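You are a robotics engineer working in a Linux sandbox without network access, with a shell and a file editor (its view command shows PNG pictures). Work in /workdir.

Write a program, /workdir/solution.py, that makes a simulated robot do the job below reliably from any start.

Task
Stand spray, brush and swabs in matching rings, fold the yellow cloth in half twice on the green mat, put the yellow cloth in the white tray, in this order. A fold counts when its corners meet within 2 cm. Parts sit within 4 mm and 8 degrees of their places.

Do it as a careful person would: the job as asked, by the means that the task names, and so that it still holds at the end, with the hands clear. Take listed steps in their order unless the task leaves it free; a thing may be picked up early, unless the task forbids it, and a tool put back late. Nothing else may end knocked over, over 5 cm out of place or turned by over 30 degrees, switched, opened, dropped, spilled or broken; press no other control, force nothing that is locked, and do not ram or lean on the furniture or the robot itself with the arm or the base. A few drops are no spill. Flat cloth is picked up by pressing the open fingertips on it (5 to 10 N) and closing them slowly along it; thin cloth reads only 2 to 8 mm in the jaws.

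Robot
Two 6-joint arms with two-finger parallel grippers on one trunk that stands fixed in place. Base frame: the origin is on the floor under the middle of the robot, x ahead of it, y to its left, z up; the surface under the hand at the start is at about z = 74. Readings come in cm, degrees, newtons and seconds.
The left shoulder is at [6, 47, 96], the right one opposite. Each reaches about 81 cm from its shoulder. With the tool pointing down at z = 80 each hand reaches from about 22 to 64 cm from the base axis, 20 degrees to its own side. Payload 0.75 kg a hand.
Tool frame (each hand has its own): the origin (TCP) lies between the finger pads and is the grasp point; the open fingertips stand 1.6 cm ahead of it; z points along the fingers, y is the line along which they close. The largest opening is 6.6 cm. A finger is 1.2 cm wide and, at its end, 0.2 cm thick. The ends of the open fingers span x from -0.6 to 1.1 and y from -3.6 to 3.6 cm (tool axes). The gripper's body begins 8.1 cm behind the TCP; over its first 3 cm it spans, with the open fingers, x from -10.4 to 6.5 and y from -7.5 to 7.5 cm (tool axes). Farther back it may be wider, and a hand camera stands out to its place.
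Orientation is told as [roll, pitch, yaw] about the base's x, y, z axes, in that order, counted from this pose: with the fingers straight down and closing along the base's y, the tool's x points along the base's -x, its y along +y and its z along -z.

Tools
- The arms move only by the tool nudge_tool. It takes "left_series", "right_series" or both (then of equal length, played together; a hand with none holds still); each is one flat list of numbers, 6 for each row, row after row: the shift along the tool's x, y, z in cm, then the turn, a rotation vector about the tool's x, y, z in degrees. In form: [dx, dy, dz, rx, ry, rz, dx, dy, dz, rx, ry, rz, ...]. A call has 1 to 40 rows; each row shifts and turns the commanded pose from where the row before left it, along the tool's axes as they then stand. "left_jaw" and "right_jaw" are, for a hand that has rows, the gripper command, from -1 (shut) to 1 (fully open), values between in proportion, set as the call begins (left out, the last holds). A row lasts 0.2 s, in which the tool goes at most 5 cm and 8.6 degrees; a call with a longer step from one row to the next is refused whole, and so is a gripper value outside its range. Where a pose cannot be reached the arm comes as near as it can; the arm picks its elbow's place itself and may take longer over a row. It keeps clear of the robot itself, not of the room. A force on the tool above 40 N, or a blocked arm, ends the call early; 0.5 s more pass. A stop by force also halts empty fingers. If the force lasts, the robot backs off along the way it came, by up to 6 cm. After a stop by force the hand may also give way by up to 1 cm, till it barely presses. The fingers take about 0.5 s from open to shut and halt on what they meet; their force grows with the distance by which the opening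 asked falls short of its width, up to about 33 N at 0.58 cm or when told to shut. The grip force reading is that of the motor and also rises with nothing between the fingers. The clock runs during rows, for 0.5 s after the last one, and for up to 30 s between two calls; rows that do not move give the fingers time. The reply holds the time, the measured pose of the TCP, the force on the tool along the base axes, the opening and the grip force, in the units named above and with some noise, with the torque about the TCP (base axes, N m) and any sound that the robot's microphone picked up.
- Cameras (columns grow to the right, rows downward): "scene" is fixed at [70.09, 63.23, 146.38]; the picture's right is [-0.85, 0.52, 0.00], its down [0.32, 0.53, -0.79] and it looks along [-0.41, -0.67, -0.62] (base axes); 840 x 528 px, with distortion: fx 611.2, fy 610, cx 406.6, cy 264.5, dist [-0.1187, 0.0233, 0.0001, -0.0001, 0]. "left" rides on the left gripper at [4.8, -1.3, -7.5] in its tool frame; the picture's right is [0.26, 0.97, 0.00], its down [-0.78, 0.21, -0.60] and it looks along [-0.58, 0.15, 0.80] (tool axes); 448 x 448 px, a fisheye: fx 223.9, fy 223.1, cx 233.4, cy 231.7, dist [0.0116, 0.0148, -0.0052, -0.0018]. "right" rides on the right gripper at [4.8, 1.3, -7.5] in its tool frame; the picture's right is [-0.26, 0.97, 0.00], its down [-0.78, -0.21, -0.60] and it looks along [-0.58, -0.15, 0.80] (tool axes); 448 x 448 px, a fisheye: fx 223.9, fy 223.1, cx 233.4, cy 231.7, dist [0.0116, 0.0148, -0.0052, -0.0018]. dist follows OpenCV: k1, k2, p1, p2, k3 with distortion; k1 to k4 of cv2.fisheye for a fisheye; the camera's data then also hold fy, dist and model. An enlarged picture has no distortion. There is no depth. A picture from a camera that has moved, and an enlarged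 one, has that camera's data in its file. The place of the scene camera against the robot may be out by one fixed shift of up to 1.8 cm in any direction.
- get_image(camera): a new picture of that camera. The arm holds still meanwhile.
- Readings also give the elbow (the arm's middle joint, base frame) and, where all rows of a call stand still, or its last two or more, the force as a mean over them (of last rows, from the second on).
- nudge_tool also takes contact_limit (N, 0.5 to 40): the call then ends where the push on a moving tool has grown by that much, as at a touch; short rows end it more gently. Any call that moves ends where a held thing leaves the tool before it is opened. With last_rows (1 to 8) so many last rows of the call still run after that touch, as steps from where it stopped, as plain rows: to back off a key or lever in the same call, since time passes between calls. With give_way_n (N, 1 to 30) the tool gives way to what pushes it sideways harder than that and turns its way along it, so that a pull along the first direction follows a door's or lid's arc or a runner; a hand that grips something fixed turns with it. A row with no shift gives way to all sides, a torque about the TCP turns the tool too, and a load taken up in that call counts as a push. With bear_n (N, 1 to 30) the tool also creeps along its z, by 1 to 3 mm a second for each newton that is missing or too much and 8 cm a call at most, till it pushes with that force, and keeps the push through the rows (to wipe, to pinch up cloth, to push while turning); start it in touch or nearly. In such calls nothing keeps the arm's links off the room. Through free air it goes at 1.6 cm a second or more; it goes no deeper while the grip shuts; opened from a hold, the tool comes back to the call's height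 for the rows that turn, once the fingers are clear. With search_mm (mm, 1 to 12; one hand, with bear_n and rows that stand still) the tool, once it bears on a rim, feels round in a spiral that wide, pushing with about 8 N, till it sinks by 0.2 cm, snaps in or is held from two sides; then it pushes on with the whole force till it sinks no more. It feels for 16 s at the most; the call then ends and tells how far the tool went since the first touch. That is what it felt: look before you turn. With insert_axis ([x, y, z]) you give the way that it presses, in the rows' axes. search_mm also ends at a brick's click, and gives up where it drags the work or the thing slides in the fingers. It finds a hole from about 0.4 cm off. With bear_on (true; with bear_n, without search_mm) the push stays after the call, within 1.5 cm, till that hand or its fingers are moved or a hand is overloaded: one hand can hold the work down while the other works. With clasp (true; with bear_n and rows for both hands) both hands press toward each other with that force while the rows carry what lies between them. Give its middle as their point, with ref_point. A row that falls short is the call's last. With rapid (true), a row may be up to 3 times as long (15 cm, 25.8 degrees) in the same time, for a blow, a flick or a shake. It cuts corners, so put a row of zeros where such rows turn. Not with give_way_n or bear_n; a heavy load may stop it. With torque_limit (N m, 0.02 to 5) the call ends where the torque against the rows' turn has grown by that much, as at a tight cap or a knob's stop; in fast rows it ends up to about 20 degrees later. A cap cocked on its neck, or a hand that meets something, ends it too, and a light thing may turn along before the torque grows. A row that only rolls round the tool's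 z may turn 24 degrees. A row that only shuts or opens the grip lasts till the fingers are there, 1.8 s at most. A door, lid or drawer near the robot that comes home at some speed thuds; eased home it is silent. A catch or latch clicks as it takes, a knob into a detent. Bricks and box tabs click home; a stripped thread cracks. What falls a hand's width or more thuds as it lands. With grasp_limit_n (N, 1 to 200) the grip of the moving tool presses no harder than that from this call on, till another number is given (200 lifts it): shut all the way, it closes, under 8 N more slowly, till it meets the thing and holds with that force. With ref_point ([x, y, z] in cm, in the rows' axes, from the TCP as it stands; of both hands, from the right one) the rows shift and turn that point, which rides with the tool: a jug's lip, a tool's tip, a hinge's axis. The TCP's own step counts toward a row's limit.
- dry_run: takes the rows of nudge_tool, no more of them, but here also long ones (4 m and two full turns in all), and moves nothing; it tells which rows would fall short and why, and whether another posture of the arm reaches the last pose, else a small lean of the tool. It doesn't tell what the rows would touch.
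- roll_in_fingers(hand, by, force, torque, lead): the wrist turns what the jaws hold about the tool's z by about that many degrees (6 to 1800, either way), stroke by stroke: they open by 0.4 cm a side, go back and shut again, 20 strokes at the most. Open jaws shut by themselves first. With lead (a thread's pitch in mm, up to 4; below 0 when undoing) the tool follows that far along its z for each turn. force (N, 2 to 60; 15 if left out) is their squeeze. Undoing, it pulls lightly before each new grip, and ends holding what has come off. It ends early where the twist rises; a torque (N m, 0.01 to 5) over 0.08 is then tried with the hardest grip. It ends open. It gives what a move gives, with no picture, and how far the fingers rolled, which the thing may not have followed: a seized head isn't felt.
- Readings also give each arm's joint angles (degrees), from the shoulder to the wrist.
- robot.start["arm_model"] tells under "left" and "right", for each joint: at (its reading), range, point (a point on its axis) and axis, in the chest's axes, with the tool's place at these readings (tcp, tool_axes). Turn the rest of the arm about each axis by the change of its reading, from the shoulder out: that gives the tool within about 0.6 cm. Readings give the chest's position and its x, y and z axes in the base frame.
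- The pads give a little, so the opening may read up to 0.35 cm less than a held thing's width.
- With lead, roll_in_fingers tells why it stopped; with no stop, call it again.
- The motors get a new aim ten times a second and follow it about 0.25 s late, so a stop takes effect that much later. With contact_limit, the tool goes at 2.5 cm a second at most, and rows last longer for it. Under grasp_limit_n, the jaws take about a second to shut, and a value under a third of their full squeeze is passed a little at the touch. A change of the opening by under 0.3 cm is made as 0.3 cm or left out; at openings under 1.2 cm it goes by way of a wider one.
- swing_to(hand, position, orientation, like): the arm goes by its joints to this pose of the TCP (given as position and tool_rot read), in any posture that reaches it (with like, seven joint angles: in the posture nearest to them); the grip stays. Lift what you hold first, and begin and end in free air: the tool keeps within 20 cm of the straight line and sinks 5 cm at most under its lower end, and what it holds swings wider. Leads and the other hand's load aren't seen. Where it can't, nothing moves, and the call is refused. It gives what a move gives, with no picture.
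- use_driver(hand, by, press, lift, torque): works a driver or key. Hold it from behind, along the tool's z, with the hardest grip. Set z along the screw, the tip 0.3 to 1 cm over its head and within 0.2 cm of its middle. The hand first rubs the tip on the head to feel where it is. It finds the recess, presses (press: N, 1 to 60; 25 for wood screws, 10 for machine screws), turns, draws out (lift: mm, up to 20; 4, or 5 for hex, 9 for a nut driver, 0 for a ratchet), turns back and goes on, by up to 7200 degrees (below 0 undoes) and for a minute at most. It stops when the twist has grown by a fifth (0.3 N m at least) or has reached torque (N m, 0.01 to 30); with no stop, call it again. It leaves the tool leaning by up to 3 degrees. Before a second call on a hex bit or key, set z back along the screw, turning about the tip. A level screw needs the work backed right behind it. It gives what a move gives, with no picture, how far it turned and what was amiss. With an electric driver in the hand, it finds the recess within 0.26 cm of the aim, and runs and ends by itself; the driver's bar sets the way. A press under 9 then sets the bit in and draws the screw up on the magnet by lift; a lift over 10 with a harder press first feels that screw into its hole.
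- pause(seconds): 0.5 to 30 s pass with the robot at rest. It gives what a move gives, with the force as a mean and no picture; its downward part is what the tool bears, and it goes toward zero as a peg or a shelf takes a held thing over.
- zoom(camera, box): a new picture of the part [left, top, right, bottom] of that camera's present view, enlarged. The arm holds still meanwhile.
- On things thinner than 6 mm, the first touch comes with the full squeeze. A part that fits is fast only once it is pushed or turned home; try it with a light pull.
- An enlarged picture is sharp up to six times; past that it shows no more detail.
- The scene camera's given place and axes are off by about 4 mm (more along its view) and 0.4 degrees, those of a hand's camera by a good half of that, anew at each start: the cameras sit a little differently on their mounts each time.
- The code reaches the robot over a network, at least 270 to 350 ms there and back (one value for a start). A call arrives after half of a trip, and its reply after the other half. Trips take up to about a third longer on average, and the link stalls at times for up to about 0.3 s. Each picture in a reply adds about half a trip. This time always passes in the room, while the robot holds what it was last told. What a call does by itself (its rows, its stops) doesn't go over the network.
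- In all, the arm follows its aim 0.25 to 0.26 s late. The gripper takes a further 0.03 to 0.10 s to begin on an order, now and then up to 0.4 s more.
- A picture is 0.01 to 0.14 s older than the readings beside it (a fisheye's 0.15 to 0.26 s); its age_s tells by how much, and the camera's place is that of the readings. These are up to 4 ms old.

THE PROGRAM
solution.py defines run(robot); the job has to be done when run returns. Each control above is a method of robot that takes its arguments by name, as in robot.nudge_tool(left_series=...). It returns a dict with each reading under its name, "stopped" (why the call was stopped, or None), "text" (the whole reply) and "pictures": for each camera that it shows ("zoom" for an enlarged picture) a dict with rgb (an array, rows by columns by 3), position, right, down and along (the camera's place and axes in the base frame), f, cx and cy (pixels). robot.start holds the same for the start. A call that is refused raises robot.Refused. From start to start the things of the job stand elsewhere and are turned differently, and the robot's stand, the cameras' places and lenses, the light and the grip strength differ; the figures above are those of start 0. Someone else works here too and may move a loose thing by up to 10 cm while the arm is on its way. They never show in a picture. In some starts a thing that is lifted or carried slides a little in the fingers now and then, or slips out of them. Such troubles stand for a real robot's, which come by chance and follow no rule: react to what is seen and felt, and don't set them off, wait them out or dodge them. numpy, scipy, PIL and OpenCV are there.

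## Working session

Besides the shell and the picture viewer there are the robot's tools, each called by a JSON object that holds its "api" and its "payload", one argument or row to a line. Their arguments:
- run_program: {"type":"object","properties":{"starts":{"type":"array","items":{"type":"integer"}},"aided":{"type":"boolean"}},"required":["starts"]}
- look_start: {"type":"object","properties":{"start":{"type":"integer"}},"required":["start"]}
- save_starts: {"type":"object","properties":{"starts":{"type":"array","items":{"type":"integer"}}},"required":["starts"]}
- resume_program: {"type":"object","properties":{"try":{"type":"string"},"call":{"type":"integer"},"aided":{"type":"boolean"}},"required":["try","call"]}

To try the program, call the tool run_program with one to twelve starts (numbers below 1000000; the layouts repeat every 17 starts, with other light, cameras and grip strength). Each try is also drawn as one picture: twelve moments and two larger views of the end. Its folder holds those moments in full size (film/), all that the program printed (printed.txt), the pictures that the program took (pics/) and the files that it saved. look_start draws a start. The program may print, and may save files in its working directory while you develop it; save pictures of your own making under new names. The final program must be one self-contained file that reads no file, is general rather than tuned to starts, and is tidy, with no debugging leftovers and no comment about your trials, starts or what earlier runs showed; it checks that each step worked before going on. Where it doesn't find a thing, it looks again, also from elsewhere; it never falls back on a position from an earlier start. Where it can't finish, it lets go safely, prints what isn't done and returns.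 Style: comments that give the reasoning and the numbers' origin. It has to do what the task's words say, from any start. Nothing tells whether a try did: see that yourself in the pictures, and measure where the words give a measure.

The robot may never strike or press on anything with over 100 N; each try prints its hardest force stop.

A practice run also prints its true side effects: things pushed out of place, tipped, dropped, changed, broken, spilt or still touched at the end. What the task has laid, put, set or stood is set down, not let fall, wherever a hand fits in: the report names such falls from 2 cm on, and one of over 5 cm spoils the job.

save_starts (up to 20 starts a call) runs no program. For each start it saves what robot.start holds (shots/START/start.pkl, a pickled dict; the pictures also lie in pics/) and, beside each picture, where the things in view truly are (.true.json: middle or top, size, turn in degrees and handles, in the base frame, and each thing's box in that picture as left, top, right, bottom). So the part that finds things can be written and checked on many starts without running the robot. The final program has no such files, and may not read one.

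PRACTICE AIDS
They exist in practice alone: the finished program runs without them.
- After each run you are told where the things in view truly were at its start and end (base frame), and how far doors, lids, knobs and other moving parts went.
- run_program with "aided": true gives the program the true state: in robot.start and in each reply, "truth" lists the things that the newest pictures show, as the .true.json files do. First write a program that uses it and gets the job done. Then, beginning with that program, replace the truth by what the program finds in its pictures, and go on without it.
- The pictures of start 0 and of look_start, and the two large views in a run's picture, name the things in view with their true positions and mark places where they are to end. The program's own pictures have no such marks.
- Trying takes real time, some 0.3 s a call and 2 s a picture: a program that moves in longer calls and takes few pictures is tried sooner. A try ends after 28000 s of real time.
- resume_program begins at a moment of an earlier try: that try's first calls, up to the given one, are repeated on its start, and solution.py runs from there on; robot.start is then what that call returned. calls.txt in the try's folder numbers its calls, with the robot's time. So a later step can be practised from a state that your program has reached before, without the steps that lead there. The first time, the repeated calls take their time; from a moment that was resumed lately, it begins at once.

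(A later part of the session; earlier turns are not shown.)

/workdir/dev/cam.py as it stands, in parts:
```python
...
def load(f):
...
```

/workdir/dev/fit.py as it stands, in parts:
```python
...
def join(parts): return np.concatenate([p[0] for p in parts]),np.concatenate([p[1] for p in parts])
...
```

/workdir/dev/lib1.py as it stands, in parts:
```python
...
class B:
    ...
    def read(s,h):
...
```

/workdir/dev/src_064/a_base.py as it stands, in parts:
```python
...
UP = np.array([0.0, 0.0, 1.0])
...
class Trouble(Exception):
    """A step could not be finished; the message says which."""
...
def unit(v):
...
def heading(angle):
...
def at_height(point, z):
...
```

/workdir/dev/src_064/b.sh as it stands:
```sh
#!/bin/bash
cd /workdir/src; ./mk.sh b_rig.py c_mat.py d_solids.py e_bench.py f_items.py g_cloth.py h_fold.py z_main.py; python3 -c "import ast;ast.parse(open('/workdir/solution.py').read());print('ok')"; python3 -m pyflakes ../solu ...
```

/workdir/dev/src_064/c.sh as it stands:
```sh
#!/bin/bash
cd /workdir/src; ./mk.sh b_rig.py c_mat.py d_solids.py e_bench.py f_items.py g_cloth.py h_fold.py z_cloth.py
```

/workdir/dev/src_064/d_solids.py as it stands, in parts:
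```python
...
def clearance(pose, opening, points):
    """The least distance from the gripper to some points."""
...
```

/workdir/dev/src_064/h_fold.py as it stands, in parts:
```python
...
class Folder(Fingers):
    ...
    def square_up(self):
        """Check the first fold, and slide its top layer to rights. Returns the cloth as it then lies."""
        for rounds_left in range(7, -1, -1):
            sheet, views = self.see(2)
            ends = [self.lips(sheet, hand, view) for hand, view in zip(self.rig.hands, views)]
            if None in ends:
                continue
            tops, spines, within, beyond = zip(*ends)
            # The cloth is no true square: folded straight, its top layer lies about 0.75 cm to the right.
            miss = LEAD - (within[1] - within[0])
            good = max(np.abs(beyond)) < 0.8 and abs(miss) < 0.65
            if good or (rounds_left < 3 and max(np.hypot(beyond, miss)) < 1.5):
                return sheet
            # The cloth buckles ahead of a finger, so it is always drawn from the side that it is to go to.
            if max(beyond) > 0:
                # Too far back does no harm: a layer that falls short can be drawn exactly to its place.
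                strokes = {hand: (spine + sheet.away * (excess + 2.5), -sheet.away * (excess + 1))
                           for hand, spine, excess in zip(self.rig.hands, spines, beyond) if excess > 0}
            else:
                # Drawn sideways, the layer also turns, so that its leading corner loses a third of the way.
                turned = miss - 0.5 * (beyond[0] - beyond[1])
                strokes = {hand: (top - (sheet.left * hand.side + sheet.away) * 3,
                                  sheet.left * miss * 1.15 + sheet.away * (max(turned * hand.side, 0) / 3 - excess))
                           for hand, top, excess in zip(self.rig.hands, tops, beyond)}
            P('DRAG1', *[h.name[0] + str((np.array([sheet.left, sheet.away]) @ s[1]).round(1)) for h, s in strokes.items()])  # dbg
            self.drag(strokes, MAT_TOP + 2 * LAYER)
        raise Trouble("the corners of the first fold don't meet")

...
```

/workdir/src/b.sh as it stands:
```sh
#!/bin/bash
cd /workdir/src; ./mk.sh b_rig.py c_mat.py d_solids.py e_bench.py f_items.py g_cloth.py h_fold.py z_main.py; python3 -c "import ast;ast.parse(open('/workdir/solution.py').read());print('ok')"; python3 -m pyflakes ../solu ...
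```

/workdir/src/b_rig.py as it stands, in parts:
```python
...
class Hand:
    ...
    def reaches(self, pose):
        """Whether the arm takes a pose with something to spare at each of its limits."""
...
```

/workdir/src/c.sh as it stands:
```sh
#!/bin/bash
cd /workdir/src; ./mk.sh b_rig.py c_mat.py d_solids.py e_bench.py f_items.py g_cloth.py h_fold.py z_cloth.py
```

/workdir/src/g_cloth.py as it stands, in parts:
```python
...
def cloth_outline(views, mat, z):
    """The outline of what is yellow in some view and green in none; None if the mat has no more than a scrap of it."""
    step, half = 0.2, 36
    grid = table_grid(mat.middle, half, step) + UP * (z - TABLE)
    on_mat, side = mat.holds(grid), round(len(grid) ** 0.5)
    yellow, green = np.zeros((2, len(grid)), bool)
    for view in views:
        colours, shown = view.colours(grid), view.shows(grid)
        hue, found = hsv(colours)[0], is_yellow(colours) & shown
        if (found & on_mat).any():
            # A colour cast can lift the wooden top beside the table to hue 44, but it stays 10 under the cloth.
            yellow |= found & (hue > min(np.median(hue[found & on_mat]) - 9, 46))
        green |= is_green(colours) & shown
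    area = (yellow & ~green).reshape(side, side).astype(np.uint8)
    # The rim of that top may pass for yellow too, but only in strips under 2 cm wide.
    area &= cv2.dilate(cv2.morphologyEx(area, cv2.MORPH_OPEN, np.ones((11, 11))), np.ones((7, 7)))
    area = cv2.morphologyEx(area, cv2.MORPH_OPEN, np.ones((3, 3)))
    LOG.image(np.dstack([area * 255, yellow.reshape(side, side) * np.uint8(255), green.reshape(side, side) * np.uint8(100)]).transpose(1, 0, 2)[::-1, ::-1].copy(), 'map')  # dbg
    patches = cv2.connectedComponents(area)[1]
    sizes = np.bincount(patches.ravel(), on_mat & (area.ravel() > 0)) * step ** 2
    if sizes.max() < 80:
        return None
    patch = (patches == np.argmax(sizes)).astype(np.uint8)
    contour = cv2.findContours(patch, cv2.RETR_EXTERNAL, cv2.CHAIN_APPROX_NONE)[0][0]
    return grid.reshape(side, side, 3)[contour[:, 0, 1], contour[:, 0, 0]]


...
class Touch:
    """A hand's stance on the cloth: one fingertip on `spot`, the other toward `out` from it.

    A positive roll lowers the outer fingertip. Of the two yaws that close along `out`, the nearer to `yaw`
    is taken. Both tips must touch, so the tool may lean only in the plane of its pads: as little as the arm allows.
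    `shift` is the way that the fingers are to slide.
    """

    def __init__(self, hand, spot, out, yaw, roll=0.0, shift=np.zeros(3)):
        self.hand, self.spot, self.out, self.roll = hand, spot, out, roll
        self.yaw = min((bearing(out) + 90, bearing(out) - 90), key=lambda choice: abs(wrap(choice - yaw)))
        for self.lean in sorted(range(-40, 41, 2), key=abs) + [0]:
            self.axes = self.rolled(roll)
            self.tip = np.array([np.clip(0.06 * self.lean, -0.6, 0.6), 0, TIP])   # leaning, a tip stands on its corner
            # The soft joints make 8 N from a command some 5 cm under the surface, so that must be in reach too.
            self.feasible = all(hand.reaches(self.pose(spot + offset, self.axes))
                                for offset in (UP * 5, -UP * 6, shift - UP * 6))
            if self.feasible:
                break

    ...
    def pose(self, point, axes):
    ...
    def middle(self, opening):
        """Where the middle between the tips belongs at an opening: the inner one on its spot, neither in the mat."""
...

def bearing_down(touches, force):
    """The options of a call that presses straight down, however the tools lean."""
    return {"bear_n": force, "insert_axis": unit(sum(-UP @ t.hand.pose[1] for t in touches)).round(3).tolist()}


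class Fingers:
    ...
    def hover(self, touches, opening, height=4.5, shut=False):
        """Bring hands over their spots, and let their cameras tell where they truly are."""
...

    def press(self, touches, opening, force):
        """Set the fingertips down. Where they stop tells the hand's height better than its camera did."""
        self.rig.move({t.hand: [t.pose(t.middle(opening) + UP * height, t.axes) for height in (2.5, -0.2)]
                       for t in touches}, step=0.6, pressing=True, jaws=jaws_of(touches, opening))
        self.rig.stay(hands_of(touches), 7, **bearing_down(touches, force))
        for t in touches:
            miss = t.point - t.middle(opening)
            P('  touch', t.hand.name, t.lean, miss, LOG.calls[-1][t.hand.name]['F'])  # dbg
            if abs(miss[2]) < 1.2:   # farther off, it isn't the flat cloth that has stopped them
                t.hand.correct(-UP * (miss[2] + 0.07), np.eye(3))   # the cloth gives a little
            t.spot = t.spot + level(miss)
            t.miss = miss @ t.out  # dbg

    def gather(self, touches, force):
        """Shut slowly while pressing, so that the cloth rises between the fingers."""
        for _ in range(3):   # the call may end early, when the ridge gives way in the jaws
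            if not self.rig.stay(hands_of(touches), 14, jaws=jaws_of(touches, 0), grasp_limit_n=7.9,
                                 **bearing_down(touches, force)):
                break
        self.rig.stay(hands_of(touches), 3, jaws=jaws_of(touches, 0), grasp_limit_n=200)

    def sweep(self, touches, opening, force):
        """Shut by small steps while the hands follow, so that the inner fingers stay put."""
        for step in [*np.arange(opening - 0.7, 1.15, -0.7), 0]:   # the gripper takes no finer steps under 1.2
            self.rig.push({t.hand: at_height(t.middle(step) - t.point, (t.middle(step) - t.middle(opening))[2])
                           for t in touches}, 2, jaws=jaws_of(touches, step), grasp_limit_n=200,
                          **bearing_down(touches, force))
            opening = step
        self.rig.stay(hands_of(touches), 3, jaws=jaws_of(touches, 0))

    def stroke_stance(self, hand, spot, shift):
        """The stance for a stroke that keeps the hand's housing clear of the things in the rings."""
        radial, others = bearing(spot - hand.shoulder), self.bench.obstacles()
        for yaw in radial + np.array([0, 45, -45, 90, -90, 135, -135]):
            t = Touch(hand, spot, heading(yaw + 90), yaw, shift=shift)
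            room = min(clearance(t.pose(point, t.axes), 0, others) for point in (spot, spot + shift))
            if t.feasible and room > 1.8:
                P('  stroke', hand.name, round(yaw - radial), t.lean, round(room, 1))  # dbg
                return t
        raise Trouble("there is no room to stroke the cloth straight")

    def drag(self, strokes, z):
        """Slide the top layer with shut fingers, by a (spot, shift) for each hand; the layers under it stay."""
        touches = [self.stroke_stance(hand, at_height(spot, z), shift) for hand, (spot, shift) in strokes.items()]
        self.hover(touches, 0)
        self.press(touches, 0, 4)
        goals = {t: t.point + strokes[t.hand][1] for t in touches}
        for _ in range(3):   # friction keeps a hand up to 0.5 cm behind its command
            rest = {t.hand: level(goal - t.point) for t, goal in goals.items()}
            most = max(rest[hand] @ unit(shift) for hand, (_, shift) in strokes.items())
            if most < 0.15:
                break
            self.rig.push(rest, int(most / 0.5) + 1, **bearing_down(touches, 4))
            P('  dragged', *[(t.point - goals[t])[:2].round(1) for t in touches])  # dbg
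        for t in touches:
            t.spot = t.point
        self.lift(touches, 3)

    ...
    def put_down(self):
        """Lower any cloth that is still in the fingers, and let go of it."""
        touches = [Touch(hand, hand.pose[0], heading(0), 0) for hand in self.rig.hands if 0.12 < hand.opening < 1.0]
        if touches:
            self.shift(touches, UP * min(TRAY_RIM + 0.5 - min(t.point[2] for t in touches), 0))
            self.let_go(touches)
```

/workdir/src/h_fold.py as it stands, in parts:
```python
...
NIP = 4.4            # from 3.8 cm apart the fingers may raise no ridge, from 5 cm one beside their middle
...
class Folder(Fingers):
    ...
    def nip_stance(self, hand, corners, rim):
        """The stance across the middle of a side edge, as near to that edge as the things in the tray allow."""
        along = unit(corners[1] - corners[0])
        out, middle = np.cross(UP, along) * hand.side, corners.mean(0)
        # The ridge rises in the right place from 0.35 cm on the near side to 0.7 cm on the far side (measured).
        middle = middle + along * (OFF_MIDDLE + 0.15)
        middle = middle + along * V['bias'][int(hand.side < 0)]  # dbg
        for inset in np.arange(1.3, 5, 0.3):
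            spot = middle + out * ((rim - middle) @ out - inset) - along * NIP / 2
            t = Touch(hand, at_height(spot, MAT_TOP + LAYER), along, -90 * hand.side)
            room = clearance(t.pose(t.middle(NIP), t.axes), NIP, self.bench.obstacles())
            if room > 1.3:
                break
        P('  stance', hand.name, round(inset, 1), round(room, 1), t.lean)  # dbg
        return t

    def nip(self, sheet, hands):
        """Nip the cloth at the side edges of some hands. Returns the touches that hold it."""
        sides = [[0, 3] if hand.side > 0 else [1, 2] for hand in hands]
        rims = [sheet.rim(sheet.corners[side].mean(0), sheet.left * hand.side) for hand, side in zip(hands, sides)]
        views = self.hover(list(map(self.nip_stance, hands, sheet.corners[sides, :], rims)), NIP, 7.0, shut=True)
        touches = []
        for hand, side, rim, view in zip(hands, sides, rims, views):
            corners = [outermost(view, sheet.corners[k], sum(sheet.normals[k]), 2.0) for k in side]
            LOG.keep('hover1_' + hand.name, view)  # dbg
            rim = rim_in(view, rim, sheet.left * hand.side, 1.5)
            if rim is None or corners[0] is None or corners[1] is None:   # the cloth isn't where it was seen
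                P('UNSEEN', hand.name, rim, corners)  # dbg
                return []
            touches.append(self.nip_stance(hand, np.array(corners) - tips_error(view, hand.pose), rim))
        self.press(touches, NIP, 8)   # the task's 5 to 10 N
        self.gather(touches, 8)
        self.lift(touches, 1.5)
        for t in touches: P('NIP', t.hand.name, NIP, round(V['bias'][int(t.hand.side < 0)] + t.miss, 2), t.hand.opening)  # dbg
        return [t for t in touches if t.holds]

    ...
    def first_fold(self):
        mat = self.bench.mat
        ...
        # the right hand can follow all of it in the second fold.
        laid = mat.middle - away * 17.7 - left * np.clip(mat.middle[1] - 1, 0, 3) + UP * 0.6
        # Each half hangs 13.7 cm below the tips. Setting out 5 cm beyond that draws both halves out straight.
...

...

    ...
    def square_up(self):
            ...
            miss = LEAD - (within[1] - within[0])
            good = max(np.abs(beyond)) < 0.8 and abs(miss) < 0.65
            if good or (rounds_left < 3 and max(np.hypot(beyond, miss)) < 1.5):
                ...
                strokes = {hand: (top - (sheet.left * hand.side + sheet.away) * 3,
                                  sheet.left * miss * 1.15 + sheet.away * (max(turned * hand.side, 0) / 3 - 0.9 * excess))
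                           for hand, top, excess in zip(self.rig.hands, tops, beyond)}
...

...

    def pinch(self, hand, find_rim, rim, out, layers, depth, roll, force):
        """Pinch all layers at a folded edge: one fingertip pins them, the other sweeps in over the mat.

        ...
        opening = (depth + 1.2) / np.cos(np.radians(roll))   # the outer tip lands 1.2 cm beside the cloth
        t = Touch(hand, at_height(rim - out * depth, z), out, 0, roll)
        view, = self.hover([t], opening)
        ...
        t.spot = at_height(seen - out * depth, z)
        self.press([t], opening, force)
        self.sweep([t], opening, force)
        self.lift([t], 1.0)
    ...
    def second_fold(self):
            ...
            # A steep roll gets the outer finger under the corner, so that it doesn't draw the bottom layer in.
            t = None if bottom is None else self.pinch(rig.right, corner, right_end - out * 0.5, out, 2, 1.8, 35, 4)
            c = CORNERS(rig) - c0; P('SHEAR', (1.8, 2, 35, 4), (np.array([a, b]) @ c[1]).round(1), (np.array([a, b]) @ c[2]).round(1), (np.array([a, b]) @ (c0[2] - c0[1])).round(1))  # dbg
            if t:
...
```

```bash
cd /workdir/src; python3 - <<'E'
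import re
s=open('g_cloth.py').read()
s=s.replace('''    is taken. Both tips must touch, so the tool may lean only in the plane of its pads: as little as the arm allows.
    `shift` is the way that the fingers are to slide.
    """

    def __init__(self, hand, spot, out, yaw, roll=0.0, shift=np.zeros(3)):''','''    is taken. Both tips must touch, so the tool may lean only in the plane of its pads: as near to `lean` as the
    arm allows. `shift` is the way that the fingers are to slide.
    """

    def __init__(self, hand, spot, out, yaw, roll=0.0, lean=0, shift=np.zeros(3)):''')
s=s.replace("for self.lean in sorted(range(-40, 41, 2), key=abs) + [0]:","for self.lean in sorted(range(-40, 41, 2), key=lambda choice: abs(choice - lean)) + [lean]:")
open('g_cloth.py','w').write(s)
s=open('h_fold.py').read()
s=s.replace("def pinch(self, hand, find_rim, rim, out, layers, depth, roll, force):","def pinch(self, hand, find_rim, rim, out, layers, depth, roll, force, yaw=0, lean=0):")
s=s.replace("t = Touch(hand, at_height(rim - out * depth, z), out, 0, roll)","t = Touch(hand, at_height(rim - out * depth, z), out, yaw, roll, lean)")
s=s.replace('''            t = None if bottom is None else self.pinch(rig.right, corner, right_end - out * 0.5, out, 2, 1.8, 35, 4)
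''','''            # The hand leans away from the tray, which the last joint allows only with the camera on the tray's side.
            t = bottom is not None and self.pinch(rig.right, corner, right_end - out * 0.5, out, 2, 1.8, 35, 4, 135, -16)
''')
s=s.replace("np.clip(mat.middle[1] - 1, 0, 3)","np.clip(mat.middle[1] - 1, 0, 2.3)")
open('h_fold.py','w').write(s)
E
./c.sh
```

```text
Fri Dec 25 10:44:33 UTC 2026
```

{"api": "run_program", "payload": {
  "starts": [100024,100016],
  "aided": true
}}

```text
start 100024: the program ran to its end; ended at 216 s after 126 calls; force stops 0; side effects: none; picture: runs/068_start100024/film.png
truly, at the start (base frame, cm): screen spray middle [66.5, -18.6, 79.6], turned 165.0 degrees; dust brush middle [65.7, -30.4, 78.2], turned -76.0 degrees; swab tube middle [60.9, -41.2, 78.0], turned 7.0 degrees; yellow cloth middle [45.7, 5.7, 74.3], its own corners [[27.6, 21.0, 74.3], [30.5, -11.2, 74.3], [62.7, -9.0, 74.3], [59.8, 23.2, 74.3]], 100% lying open; green mat top [47.3, 8.0, 74.2], turned 90.0 degrees; white tray top [39.1, -25.0, 74.4], turned 90.0 degrees; battery cell middle [42.8, -43.0, 75.5], turned 90.0 degrees; battery cell middle [38.8, -43.0, 75.5], turned 90.0 degrees; battery cell middle [46.8, -43.0, 75.5], turned -90.0 degrees; battery cell middle [34.8, -43.0, 75.5], turned -90.0 degrees; cell rest middle [44.8, -43.0, 74.5], turned -90.0 degrees; battery cell middle [50.8, -43.0, 75.5], turned -90.0 degrees; white tray middle [41.8, -25.0, 75.7], turned -90.0 degrees; battery cell middle [54.8, -43.0, 75.5], turned 90.0 degrees; lower battery shell middle [44.8, -64.0, 74.6], turned -90.0 degrees; upper battery shell middle [56.3, -64.0, 74.7], turned -90.0 degrees
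truly, at the end (base frame, cm): screen spray middle [66.5, -18.6, 79.6], turned 165.0 degrees; dust brush middle [65.7, -30.4, 78.2], turned -76.0 degrees; swab tube middle [60.9, -41.2, 78.0], turned 7.0 degrees; yellow cloth middle [39.2, -24.7, 74.9], its own corners [[46.9, -16.8, 74.5], [47.1, -17.7, 74.9], [47.3, -16.8, 74.7], [45.9, -16.7, 74.7]], 28% lying open; green mat top [47.3, 8.0, 74.2], turned 90.0 degrees; white tray top [39.1, -25.0, 74.4], turned 90.0 degrees; white tray middle [41.8, -25.0, 75.7], turned -90.0 degrees; port board middle [48.8, 58.8, 75.6], turned -90.0 degrees; battery cell middle [50.8, -43.0, 75.5], turned -90.0 degrees; battery cell middle [54.8, -43.0, 75.5], turned 90.0 degrees; battery cell middle [46.8, -43.0, 75.5], turned -90.0 degrees; battery cell middle [42.8, -43.0, 75.5], turned 90.0 degrees; cell rest middle [44.8, -43.0, 74.5], turned -90.0 degrees; loudspeaker middle [54.7, 58.8, 75.7], turned -90.0 degrees; battery cell middle [38.8, -43.0, 75.5], turned 90.0 degrees; phone battery middle [48.7, 65.4, 75.7], turned -90.0 degrees

start 100016: the program ran to its end; ended at 228 s after 153 calls; force stops 0; side effects: none; picture: runs/068_start100016/film.png
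truly, at the start (base frame, cm): screen spray middle [72.9, -24.1, 79.6], turned 88.0 degrees; dust brush middle [60.4, -28.3, 78.2], turned -36.0 degrees; swab tube middle [61.7, -41.7, 78.0], turned 133.0 degrees; yellow cloth middle [48.7, -3.0, 74.3], its own corners [[29.2, 10.5, 74.3], [35.2, -21.3, 74.3], [67.0, -16.0, 74.3], [61.1, 15.8, 74.3]], 100% lying open; green mat top [47.3, -2.0, 74.2], turned 90.0 degrees; white tray top [39.1, -35.0, 74.4], turned 90.0 degrees; white tray middle [41.8, -35.0, 75.7], turned -90.0 degrees; battery cell middle [34.8, -53.0, 75.5], turned -90.0 degrees; battery cell middle [38.8, -53.0, 75.5], turned 90.0 degrees; battery cell middle [42.8, -53.0, 75.5], turned 90.0 degrees; battery cell middle [46.8, -53.0, 75.5], turned -90.0 degrees; cell rest middle [44.8, -53.0, 74.5], turned -90.0 degrees; battery cell middle [50.8, -53.0, 75.5], turned -90.0 degrees; battery cell middle [54.8, -53.0, 75.5], turned 90.0 degrees
truly, at the end (base frame, cm): screen spray middle [72.9, -24.1, 79.6], turned 88.0 degrees; dust brush middle [60.4, -28.3, 78.2], turned -36.0 degrees; swab tube middle [61.7, -41.7, 78.0], turned 133.0 degrees; yellow cloth middle [38.0, -1.3, 74.4], its own corners [[46.0, 15.2, 74.3], [45.5, -17.1, 74.3], [45.4, -17.1, 74.5], [45.5, 15.0, 74.5]], 51% lying open; green mat top [47.3, -2.0, 74.2], turned 90.0 degrees; white tray top [39.1, -35.0, 74.4], turned 90.0 degrees; white tray middle [41.8, -35.0, 75.7], turned -90.0 degrees; loudspeaker middle [54.7, 48.8, 75.7], turned -90.0 degrees; port board middle [48.8, 48.8, 75.6], turned -90.0 degrees; vibration motor middle [54.7, 52.8, 75.7], turned -90.0 degrees; module rest middle [53.3, 53.0, 74.7], turned -90.0 degrees; link strip middle [59.3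, 53.4, 75.6], turned -90.0 degrees; battery cell middle [34.8, -53.0, 75.5], turned -90.0 degrees; battery cell middle [38.8, -53.0, 75.5], turned 90.0 degrees; phone battery middle [48.7, 55.4, 75.7], turned -90.0 degrees; battery cell middle [42.8, -53.0, 75.5], turned 90.0 degrees
```

```bash
cd /workdir; for s in 100024 100016; do grep -E "touch|NIP|LAID|lips|DRAG1|stroke|rim|PINCHED|SHEAR|TOP|  top|EVEN|GRIPPED|TRAY|IN WELL|SEE|Trouble|Error|text|UNSEEN" runs/068_start$s/out.txt | cut -c1-130; echo; done
```

```text
#12 t=12 SEE 1 [33.36 32.96] [45.34  5.94] 4.5
#17 t=26   touch left 0 [-0.11 -0.09 -0.03] [-3.4, 2.8, 12.7]
#17 t=26   touch right 0 [0.13 0.01 0.24] [-4.2, -4.5, 10.6]
#20 t=37 NIP left 4.4 -0.12 0.22
#20 t=37 NIP right 4.4 0.13 0.24
#23 t=50 LAID [0.22, 0.25]
#29 t=59 SEE 2 [18.44 34.18] [37.59  6.44] 0.4
#33 t=62   lips left [-2.  -2.7] [ 1.3  2.7  2.1 -2.8]
#37 t=67   lips right [-2.  -5.2] [-0.   5.2  4.  -5.4]
#37 t=67 DRAG1 l[2.  2.6] r[2.  4.6]
#37 t=67   stroke left 0 0 27.5
#37 t=67   stroke right 0 0 8.6
#42 t=78   touch left 0 [ 0.08  0.13 -0.19] [0.0, -1.3, 6.6]
#42 t=78   touch right 0 [0.02 0.02 0.13] [0.4, 0.2, 6.8]
#49 t=88 SEE 2 [16.42 32.98] [38.69  6.54] 3.2
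#53 t=92   lips left [ 0.  -0.8] [-0.   0.8 -0.6 -1.4]
#57 t=96   lips right [ 0.3 -0.4] [ 0.1  0.5 -1.  -1.6]
#63 t=108   rim [0.2  0.01]
#64 t=111    text: None ["right hand out of reach, approached as far as the arm can: row 7 (row 7: the arm would meet the robot's 
#65 t=112    text: None ["right hand out of reach, approached as far as the arm can: row 1 (row 1: the arm would meet the robot's 
#65 t=112   touch right -16 [ 0.06 -0.07  1.69] [-2.1, -2.9, 2.8]
#66 t=113    text: None ["right hand out of reach, approached as far as the arm can: row 2 (row 2: the arm would meet the robot's 
#67 t=114    text: None ["right hand out of reach, approached as far as the arm can: row 2 (row 2: the arm would meet the robot's 
#71 t=119 PINCHED -16 0.18 d 1.8
#72 t=119 SHEAR (1.8, 2, 35, 4) [0. 0.] [-0.   0.1] [ 0.3 -0.4]
#76 t=132 TOP a [ 0.  -4.5 -5.8] b [-0.8  2.9  3. ] z [0.1 0.1] max 6.9 c0 [45.7 23.7 74.3]
#76 t=132   top [-5.7  3.   0.  -0.1]
#79 t=135 TOP a [ 0.  -2.5 -3.6] b [-0.8  1.9  1.8] z [0.  0.1] max 4.5 c0 [45.7 23.7 74.3]
#79 t=135   top [-3.7  1.9  0.   0. ]
#82 t=138 TOP a [ 0.  -1.4 -2. ] b [-0.9  0.9  0.5] z [0.1 0.3] max 2.5 c0 [45.7 23.7 74.3]
#82 t=138   top [-2.2  0.7 -0.   0.3]
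#85 t=141 TOP a [ 0.  -0.5 -1.2] b [-0.9  0.5 -0.1] z [0.2 0.4] max 1.5 c0 [45.7 23.7 74.3]
#85 t=141   top [-1.4 -0.  -0.   0.5]
#93 t=158 TOP a [ 0.  -0.3 -1. ] b [-0.9  0.5 -0.2] z [0.3 0.5] max 1.4 c0 [45.7 23.7 74.3]
#93 t=158 EVEN [1.2 0.1 1. ]
#97 t=163 SEE 4 [16.48 17.66] [38.39 15.04] 2.5
#103 t=176   rim [-0.02  0.5 ]
#105 t=181   touch right 0 [0.22 0.12 0.52] [-3.8, -6.0, 6.6]
#112 t=190 PINCHED 0 0.22 d 1.4
#113 t=190 GRIPPED a [ 0.  -0.4 -1.2] b [-0.9  0.5 -0.1] z [0.3 0.5] max 1.5 c0 [45.7 23.7 74.3]
#119 t=207 TRAY a [ 0.1 -0.  -0.9] b [-1.   0.4  0.2] z [0.2 0.4] max 1.6 c0 [ 46.9 -16.8  74.5]
#122 t=210 IN WELL [1. 0.]
#126 t=214 TOP a [ 0.1 -0.  -0.9] b [-1.   0.4  0.2] z [0.2 0.4] max 1.6 c0 [ 46.9 -16.8  74.5]
#126 t=214 EVEN [1.1 0.1 1. ]

#12 t=12 SEE 1 [33.15 32.79] [48.01 -2.65] 9.7
#17 t=26   touch left 0 [0.03 0.01 0.01] [-0.2, 1.0, 10.1]
#17 t=26   touch right 0 [ 0.09 -0.19 -0.19] [-2.9, -1.5, 11.9]
#20 t=37 NIP left 4.4 0.03 0.26
#20 t=37 NIP right 4.4 0.06 0.17
#23 t=50 LAID [0.26, 0.17]
#29 t=59 SEE 2 [17.42 32.87] [37.11 -1.35] -0.8
#33 t=63   lips left [-0.8 -2.8] [ 0.4  2.5  0.6 -3.6]
#37 t=67   lips right [-0.8 -2.6] [-0.   2.7  2.  -3. ]
#37 t=67 DRAG1 l[0.9 2.5] r[0.9 2.4]
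#37 t=67   stroke left 0 0 29.7
#37 t=67   stroke right 0 0 10.2
#42 t=78   touch left 0 [ 0.08 -0.03 -0.12] [-1.4, -0.2, 8.1]
#42 t=78   touch right 0 [ 0.11 -0.07 -0.19] [-1.9, -0.5, 8.7]
#49 t=86 SEE 2 [16.4 32.4] [37.86 -1.25] 0.0
#53 t=90   lips left [-0.2 -0.5] [ 0.   0.5 -1.  -1.1]
#57 t=94   lips right [-0.  -0.1] [ 0.1  0.1 -0.9 -0.8]
#63 t=106   rim [0. 0.]
#64 t=108    text: None ["right hand out of reach, approached as far as the arm can: row 5 (row 5: the arm would meet the robot's 
#65 t=110   touch right -18 [ 0.35 -0.05  2.6 ] [-0.7, -3.4, 5.6]
#66 t=111    text: None ["right hand out of reach, approached as far as the arm can: row 1 (row 1: the arm would meet the robot's 
#71 t=117 PINCHED -18 0.0 d 2.0
#72 t=117 SHEAR (1.8, 2, 35, 4) [0. 0.] [0. 0.] [-0.  -0.1]
#76 t=124 SEE 2 [16.4 32.4] [37.81 -1.25] 0.0
#80 t=128   lips left [-0.2 -0.5] [ 0.   0.4 -1.  -1.1]
#84 t=132   lips right [-0.  -0.1] [ 0.1  0.2 -0.9 -0.9]
#90 t=143   rim [0. 0.]
#91 t=145    text: None ["right hand out of reach, approached as far as the arm can: row 4 (row 4: the arm would meet the robot's 
#92 t=146    text: None ["right hand out of reach, approached as far as the arm can: row 1 (row 1: the arm would meet the robot's 
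#92 t=146   touch right -18 [0.11 0.02 2.89] [1.2, 0.8, 2.6]
#93 t=148    text: None ["right hand out of reach, approached as far as the arm can: row 2 (row 2: the arm would meet the robot's 
#98 t=154 PINCHED -18 0.0 d 1.9
#99 t=154 SHEAR (1.8, 2, 35, 4) [0. 0.] [0. 0.] [-0.  -0.1]
#103 t=160 SEE 2 [16.4 32.4] [37.81 -1.25] 0.0
#107 t=164   lips left [-0.2 -0.5] [ 0.   0.5 -0.9 -1.1]
#111 t=168   lips right [-0.  -0.1] [ 0.1  0.2 -0.9 -0.9]
#117 t=180   rim [0. 0.]
#118 t=182    text: None ["right hand out of reach, approached as far as the arm can: row 4 (row 4: the arm would meet the robot's
#119 t=183    text: None ["right hand out of reach, approached as far as the arm can: row 1 (row 1: the arm would meet the robot's
#119 t=183   touch right -18 [ 0.17 -0.06  3.02] [1.1, 1.0, 2.3]
#120 t=184    text: None ["right hand out of reach, approached as far as the arm can: row 2 (row 2: the arm would meet the robot's
#125 t=190 PINCHED -18 0.0 d 1.9
#126 t=190 SHEAR (1.8, 2, 35, 4) [0. 0.] [0. 0.] [-0.  -0.1]
#130 t=197 SEE 2 [16.4 32.4] [37.86 -1.3 ] 0.0
#134 t=201   lips left [-0.2 -0.5] [ 0.1  0.5 -1.  -1.1]
#138 t=205   lips right [-0.  -0.1] [ 0.1  0.1 -1.  -0.9]
#144 t=217   rim [0. 0.]
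#145 t=219    text: None ["right hand out of reach, approached as far as the arm can: row 5 (row 5: the arm would meet the robot's
#146 t=220    text: None ["right hand out of reach, approached as far as the arm can: row 1 (row 1: the arm would meet the robot's
#146 t=220   touch right -18 [0.22 0.07 2.75] [0.6, -2.0, 6.6]
#149 t=224    text: None ["right hand out of reach, approached as far as the arm can: row 2 (row 2: the arm would meet the robot's
#152 t=227 PINCHED -18 0.0 d 2.0
#153 t=227 SHEAR (1.8, 2, 35, 4) [0. 0.] [0. 0.] [-0.  -0.1]
#153 t=227 Trouble the cloth could not be gripped for the second fold
```

```bash
cd /workdir; grep -E "text" runs/068_start100016/out.txt | head -2 | cut -c1-500; python3 - <<'E'
import pickle,numpy as np
for s in (100016,100024):
  L=pickle.load(open(f'/workdir/runs/068_start{s}/log.pkl','rb'))
  for c in L['calls']:
    if 61<=c['n']<=66: print(c['n'],c['right']['joints'],c['right']['read'][0].round(1),c['right']['aim'][0].round(1))
E
python3 -c "
import pickle
s=pickle.load(open('/workdir/shots/0/start.pkl','rb'));print(s['arm_model']['right'])"; ls runs/068_start100016/film
```

```text
#64 t=108    text: None ["right hand out of reach, approached as far as the arm can: row 5 (row 5: the arm would meet the robot's body; short by 0.4 cm and 0.0 degrees)"]
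#66 t=111    text: None ["right hand out of reach, approached as far as the arm can: row 1 (row 1: the arm would meet the robot's body; short by 0.1 cm and 0.0 degrees)"]
62 [65.0, 16.8, 0.0, 135.0, -88.6, 29.3, 19.6] [ 30.3 -18.   81.1] [ 29.8 -18.3  80.4]
64 [64.4, 21.1, 0.0, 134.8, -96.4, 30.1, 29.7] [ 30.8 -18.2  79.2] [ 30.7 -18.1  78.2]
65 [64.4, 21.2, 0.0, 134.7, -96.4, 30.1, 29.7] [ 30.8 -18.2  79.1] [ 30.7 -18.1  78.2]
66 [64.4, 21.3, 0.0, 134.6, -96.0, 30.1, 29.6] [ 30.9 -18.2  79. ] [ 30.8 -18.   78.1]
62 [66.3, 24.4, 0.0, 119.3, -75.6, 27.5, -1.6] [ 32.  -10.1  81. ] [ 31.6 -10.5  80.4]
64 [66.5, 28.9, 0.0, 118.7, -82.4, 26.4, 6.7] [31.8 -9.8 78.3] [31.6 -9.5 77.3]
65 [66.5, 28.9, 0.0, 118.6, -82.4, 26.3, 6.7] [31.8 -9.8 78.3] [31.6 -9.5 77.3]
66 [66.6, 29.6, 0.0, 118.4, -83.3, 26.3, 7.9] [31.8 -9.6 78. ] [31.8 -9.2 77.1]
{'at': [29.62, -6.56, 0.0, 111.97, -0.01, 75.12, 29.48], 'range': [[-175.0, 175.0], [-104.0, 70.0], [0.0, 0.0], [2.0, 178.0], [-175.0, 175.0], [-105.0, 126.0], [-175.0, 175.0]], 'point': [[6.0, -47.0, -4.8], [6.0, -47.0, 0.0], [6.0, -47.0, 0.0], [8.16, -45.77, 30.48], [24.93, -36.24, 25.17], [33.31, -31.48, 22.51], [33.22, -31.52, 12.04]], 'axis': [[0.0, 0.0, 1.0], [-0.4943, 0.8693, 0.0], [0.0, 0.0, 0.0], [-0.4943, 0.8693, 0.0], [0.8381, 0.4765, -0.2657], [-0.4943, 0.8693, -0.0002], [-0.008, -0.0048, -1.0]], 'slides': [False, False, False, False, False, False, False], 'tcp': [33.15, -31.57, 2.54], 'tool_axes': [[-1.0, -0.0017, 0.0072], [-0.0017, 1.0, -0.0047], [-0.0072, -0.0048, -1.0]]}
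00_0s.png
01_13s.png
02_41s.png
03_65s.png
04_86s.png
05_99s.png
06_124s.png
07_137s.png
08_162s.png
09_182s.png
10_206s.png
11_228s.png
```

```bash
cd /workdir; cat > dev/sh.py <<'E'
import glob,re,collections,numpy as np
D=collections.defaultdict(list)
for f in sorted(glob.glob('runs/*/out.txt')):
    L=open(f).read().split('\n'); lean=zm=gap=None
    for l in L:
        m=re.search(r'touch right (-?\d+) \[([^\]]*)\]',l)
        if m: lean=int(m[1]); zm=float(m[2].split()[2])
        m=re.search(r'PINCHED \S+ (\S+)',l)
        if m: gap=m[1]
        m=re.search(r'SHEAR (\([^)]*\)) \[([^\]]*)\] \[([^\]]*)\]',l)
        if m and gap is not None: D[m[1]].append((f[5:8],lean,zm,gap,*np.array(m[2].split(),float))); gap=None
for k,v in D.items():
    print(k,len(v))
    print('   ',' '.join(f'{r}:{l}/{z:.1f}/{g}/{a},{b}' for r,l,z,g,a,b in v[:(60 if '1.8, 2, 35' in k else 8)]))
E
python3 dev/sh.py | cut -c1-2000
```

```text
(2.9, 2, 30, 5) 18
    050:-20/0.4/0.22/0.0,0.0 050:-20/0.2/0.18/0.0,0.0 050:-18/0.5/0.28/0.0,0.0 050:-22/0.3/0.23/0.0,-0.2 050:-18/0.2/0.24/0.1,-0.2 050:-24/0.1/0.23/-0.0,-0.2 056:-22/0.4/0.19/0.0,0.0 057:-18/-0.0/0.25/0.0,-0.1
(1.8, 2, 35, 4) 32
    050:-16/0.8/0.25/0.0,-0.1 050:-20/0.8/0.23/0.0,0.0 050:-18/0.0/0.26/-0.1,-0.5 050:0/0.2/0.28/0.0,-0.2 050:-26/0.3/0.19/0.0,0.0 050:-22/0.6/0.2/0.0,0.0 057:-20/-0.2/0.23/0.0,0.0 057:-22/0.6/0.21/0.0,-0.4 057:-16/0.3/0.29/0.0,-0.1 057:-24/-0.1/0.19/-0.0,-0.3 057:-20/0.6/0.23/0.0,-0.1 062:-22/0.8/0.19/0.0,0.0 063:-20/0.2/0.26/0.0,-0.3 064:-20/0.1/0.23/0.0,-0.2 064:-18/0.3/0.23/0.0,-0.1 064:-24/0.7/0.38/0.0,0.0 064:-26/0.1/0.22/-0.1,0.1 064:-24/0.5/0.2/0.0,0.0 064:-22/0.7/0.23/0.0,-0.1 064:-20/0.8/0.2/0.0,0.0 064:-20/0.7/0.22/0.0,0.0 064:-20/0.9/0.0/0.0,0.0 064:-20/0.8/0.0/0.0,0.0 064:-20/0.7/0.2/0.0,0.0 064:-20/0.4/0.18/0.0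,0.0 064:-16/-0.0/0.2/0.0,0.0 067:-26/1.3/0.15/-0.2,-0.6 068:-18/2.6/0.0/0.0,0.0 068:-18/2.9/0.0/0.0,0.0 068:-18/3.0/0.0/0.0,0.0 068:-18/2.8/0.0/0.0,0.0 068:-16/1.7/0.18/0.0,0.0
```

```bash
cd /workdir/src; python3 - <<'E'
s=open('g_cloth.py').read()
s=s.replace('''    is taken. Both tips must touch, so the tool may lean only in the plane of its pads: as near to `lean` as the
    arm allows. `shift` is the way that the fingers are to slide.
    """

    def __init__(self, hand, spot, out, yaw, roll=0.0, lean=0, shift=np.zeros(3)):''','''    is taken. Both tips must touch, so the tool may lean only in the plane of its pads: as little as the arm allows.
    `force` is what the fingers are to press with, and `shift` the way that they are to slide.
    """

    def __init__(self, hand, spot, out, yaw, force, roll=0.0, shift=np.zeros(3)):''')
s=s.replace("self.hand, self.spot, self.out, self.roll = hand, spot, out, roll","self.hand, self.spot, self.out, self.roll, self.force = hand, spot, out, roll, force")
s=s.replace("for self.lean in sorted(range(-40, 41, 2), key=lambda choice: abs(choice - lean)) + [lean]:","# The soft joints make 8 N from a command some 5 cm under the surface, so that must be in reach too.\n        under = -UP * 0.75 * force\n        for self.lean in sorted(range(-40, 41, 2), key=abs) + [0]:")
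s=s.replace('''            # The soft joints make 8 N from a command some 5 cm under the surface, so that must be in reach too.
            self.feasible = all(hand.reaches(self.pose(spot + offset, self.axes))
                                for offset in (UP * 5, -UP * 6, shift - UP * 6))''','''            self.feasible = all(hand.reaches(self.pose(spot + offset, self.axes))
                                for offset in (UP * 5, under, under + shift))''')
# force now rides on the touch
s=s.replace('''def bearing_down(touches, force):
    """The options of a call that presses straight down, however the tools lean."""
    return {"bear_n": force, "insert_axis"''','''def bearing_down(touches):
    """The options of a call that presses straight down, however the tools lean."""
    return {"bear_n": touches[0].force, "insert_axis"''')
s=s.replace("def press(self, touches, opening, force):","def press(self, touches, opening):").replace("def gather(self, touches, force):","def gather(self, touches):").replace("def sweep(self, touches, opening, force):","def sweep(self, touches, opening):")
s=s.replace("bearing_down(touches, force)","bearing_down(touches)").replace("bearing_down(touches, 4)","bearing_down(touches)")
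s=s.replace("t = Touch(hand, spot, heading(yaw + 90), yaw, shift=shift)","t = Touch(hand, spot, heading(yaw + 90), yaw, 4, shift=shift)")
s=s.replace("self.press(touches, 0, 4)","self.press(touches, 0)").replace("Touch(hand, hand.pose[0], heading(0), 0)","Touch(hand, hand.pose[0], heading(0), 0, 0)")
open('g_cloth.py','w').write(s)
s=open('h_fold.py').read()
s=s.replace("layers, depth, roll, force, yaw=0, lean=0):","layers, depth, roll, force):")
s=s.replace("z), out, yaw, roll, lean)","z), out, 0, force, roll)")
s=s.replace('''            # The hand leans away from the tray, which the last joint allows only with the camera on the tray's side.
''','').replace("out, 2, 1.8, 35, 4, 135, -16)","out, 2, 1.8, 35, 4)")
s=s.replace("along, -90 * hand.side)","along, -90 * hand.side, 8)   # the task's 5 to 10 N")
s=s.replace("self.press(touches, NIP, 8)   # the task's 5 to 10 N","self.press(touches, NIP)").replace("self.gather(touches, 8)","self.gather(touches)")
s=s.replace("self.press([t], opening, force)","self.press([t], opening)").replace("self.sweep([t], opening, force)","self.sweep([t], opening)")
open('h_fold.py','w').write(s)
E
grep -n "Touch(" *.py | grep -v "^x_"; cd ..; cat > dev/lean4.py <<'E'
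exec(open('/workdir/dev/lean3.py').read().split('for spot')[0])
W=np.r_[W,W-UP*1,W-UP*1.8]
out=heading(225)
for sx,sy in ((29.9,-11.8),(29.9,-10.8),(29.2,-10.8),(28.5,-10.8),(28.5,-11.8),(28.5,-18)):
  r=[]
  for depth,roll in ((1.8,35),(1.8,30),(1.8,25),(2.4,30)):
    spot=np.array([sx,sy,74.5])-out*(0.5+depth); op=(depth+1.2)/np.cos(np.radians(roll))
    t=Touch(h,spot,out,0,4,roll); p=t.pose(t.middle(op),t.axes)
    r.append('%d/%d: %d %.2f |'%(depth*10,roll,t.lean,clearance(p,op,W+[0,-10*(sy<-15),0])))
  print(sx,sy,*r)
E
python3 dev/lean4.py
```

```text
g_cloth.py:247:            t = Touch(hand, spot, heading(yaw + 90), yaw, 4, shift=shift)
g_cloth.py:295:        touches = [Touch(hand, hand.pose[0], heading(0), 0, 0) for hand in self.rig.hands if 0.12 < hand.opening < 1.0]
h_fold.py:52:            t = Touch(hand, at_height(spot, MAT_TOP + LAYER), along, -90 * hand.side, 8)   # the task's 5 to 10 N
h_fold.py:186:        t = Touch(hand, at_height(rim - out * depth, z), out, 0, force, roll)
[  6.   -47.    95.99] 30.581185392329054 30.00412471644524 19.970843747823977
29.9 -11.8 18/35: -26 -1.08 | 18/30: -22 -0.98 | 18/25: -22 -0.85 | 24/30: -22 -0.98 |
29.9 -10.8 18/35: -26 -1.10 | 18/30: -22 -0.80 | 18/25: 12 0.37 | 24/30: -22 -0.80 |
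29.2 -10.8 18/35: -26 -0.65 | 18/30: -22 -0.33 | 18/25: -22 -0.27 | 24/30: -22 -0.33 |
28.5 -10.8 18/35: -28 -0.23 | 18/30: -22 0.24 | 18/25: -22 0.27 | 24/30: -22 0.24 |
28.5 -11.8 18/35: -28 -0.23 | 18/30: -22 0.05 | 18/25: -22 -0.04 | 24/30: -22 0.05 |
28.5 -18 18/35: -26 0.68 | 18/30: -22 1.14 | 18/25: -20 1.40 | 24/30: -20 1.32 |
```

```bash
cd /workdir; cat > dev/s5.py <<'E'
import glob,re,sys,numpy as np
for r in sys.argv[1:]:
  for d in sorted(glob.glob(f'runs/{r}_start*'),key=lambda d:int(d.split('start')[1])):
    T=open(d+'/out.txt').read(); arr=lambda s:np.array(s.split(),float)
    if 'GRIPPED' not in T: continue
    pre=T.split('GRIPPED')[0]
    L=[arr(x) for x in re.findall(r'lips \w+ \[([^\]]*)\]',pre)]
    a,b,m=re.findall(r'TOP a \[([^\]]*)\] b \[([^\]]*)\].*max (\S+)',pre)[-1]; a,b=arr(a),arr(b)
    A,B,M=re.findall(r'TRAY a \[([^\]]*)\] b \[([^\]]*)\].*max (\S+)',T)[-1]; A,B=arr(A),arr(B)
    print(d[-6:],'L',L[-2],'R',L[-1],'c2-c1 %.1f %.1f'%(a[1]-a[2],b[1]-b[2]),'c1',a[2],b[2],m,'| tray c3 %.1f %.1f c2 %.1f %.1f c1 %.1f %.1f'%(A[0],B[0],A[1],B[1],A[2],B[2]),M)
E
python3 dev/s5.py 064 067 068
```

```text
100015 L [0.3 0.1] R [0.4 0.1] c2-c1 0.7 0.5 c1 -0.8 -0.1 1.0 | tray c3 0.2 0.2 c2 -0.0 0.4 c1 -0.6 0.1 0.9
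100016 L [ 0.2 -0.2] R [0.4 0. ] c2-c1 0.3 0.3 c1 -0.6 0.1 1.1 | tray c3 0.3 -0.2 c2 -0.4 0.3 c1 -1.0 0.2 1.4
100017 L [-0.5 -0.3] R [-0.5  2.5] c2-c1 1.0 0.9 c1 0.1 0.4 2.0 | tray c3 -0.5 -0.2 c2 0.7 1.4 c1 -0.3 0.4 2.0
100018 L [0.3 1. ] R [-1.1 -0.1] c2-c1 0.6 0.9 c1 -0.5 0.8 1.7 | tray c3 0.3 0.8 c2 0.6 1.8 c1 -0.6 1.3 1.9
100019 L [ 0.1 -0.1] R [0.3 0.6] c2-c1 1.0 0.1 c1 -0.3 -0.2 1.0 | tray c3 0.0 0.0 c2 0.8 0.0 c1 -0.3 0.1 1.1
100020 L [0.3 0. ] R [0.4 0.4] c2-c1 0.9 0.4 c1 -0.7 0.4 1.1 | tray c3 0.1 -0.3 c2 -0.1 0.5 c1 -0.9 0.4 1.3
100021 L [0.1 0. ] R [0.3 0.5] c2-c1 0.8 0.0 c1 -0.7 0.3 0.9 | tray c3 0.1 0.1 c2 0.3 0.3 c1 -0.5 0.3 0.8
100023 L [ 0.1 -0.2] R [0.1 1. ] c2-c1 1.6 0.0 c1 -0.9 0.2 1.6 | tray c3 0.1 -0.4 c2 -0.1 0.1 c1 -1.2 0.2 1.5
100024 L [ 0.2 -0.4] R [0.5 0.8] c2-c1 1.2 0.3 c1 -0.8 -0.4 1.2 | tray c3 0.4 -0.4 c2 0.2 -0.2 c1 -0.7 -0.7 1.2
100025 L [ 0.1 -0.2] R [0.2 0.7] c2-c1 0.9 0.0 c1 -0.5 0.4 1.1 | tray c3 -0.1 -0.5 c2 -0.1 0.6 c1 -0.7 0.7 1.4
100026 L [-0.  -0.3] R [0.2 0.3] c2-c1 0.6 0.2 c1 -1.1 0.1 1.4 | tray c3 -0.0 -0.6 c2 -0.7 0.2 c1 -1.9 0.4 2.2
100017 L [-0.1 -0.7] R [ 0.2 -0.4] c2-c1 0.2 0.1 c1 -0.9 0.2 1.4 | tray c3 0.1 -0.8 c2 -0.8 0.2 c1 -1.1 0.2 1.6
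100024 L [ 0.  -0.8] R [ 0.3 -0.4] c2-c1 0.7 0.7 c1 -1.0 -0.2 1.4 | tray c3 0.1 -1.0 c2 -0.0 0.4 c1 -0.9 0.2 1.6
```

```bash
cd /workdir/src; python3 - <<'E'
s=open('g_cloth.py').read()
s=s.replace('''"""The stance for a stroke that keeps the hand's housing clear of the things in the rings."""''','''"""The stance for a stroke that keeps the hand's housing clear of the things in the rings; or None."""''')
s=s.replace('''        raise Trouble("there is no room to stroke the cloth straight")
''','''        return None
''')
s=s.replace('''        self.hover(touches, 0)
        self.press(touches, 0)
''','''        touches = [t for t in touches if t]
        if not touches:
            return
        self.hover(touches, 0)
        self.press(touches, 0)
''')
s=s.replace("most = max(rest[hand] @ unit(shift) for hand, (_, shift) in strokes.items())","most = max(way @ unit(strokes[hand][1]) for hand, way in rest.items())")
open('g_cloth.py','w').write(s)
s=open('h_fold.py').read()
s=s.replace("away * 17.7","away * 19.0").replace("out, 2, 1.8, 35, 4)","out, 2, 1.8, 32, 4)").replace("(1.8, 2, 35, 4)","(1.8, 2, 32, 4)")
s=s.replace("/ 3 - 0.9 * excess))","/ 3 - excess))").replace("np.abs(beyond)) < 0.8","np.abs(beyond)) < 0.7")
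open('h_fold.py','w').write(s)
E
./b.sh
```

```text
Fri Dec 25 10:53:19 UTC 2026
ok
python3.13: No module named pyflakes
```

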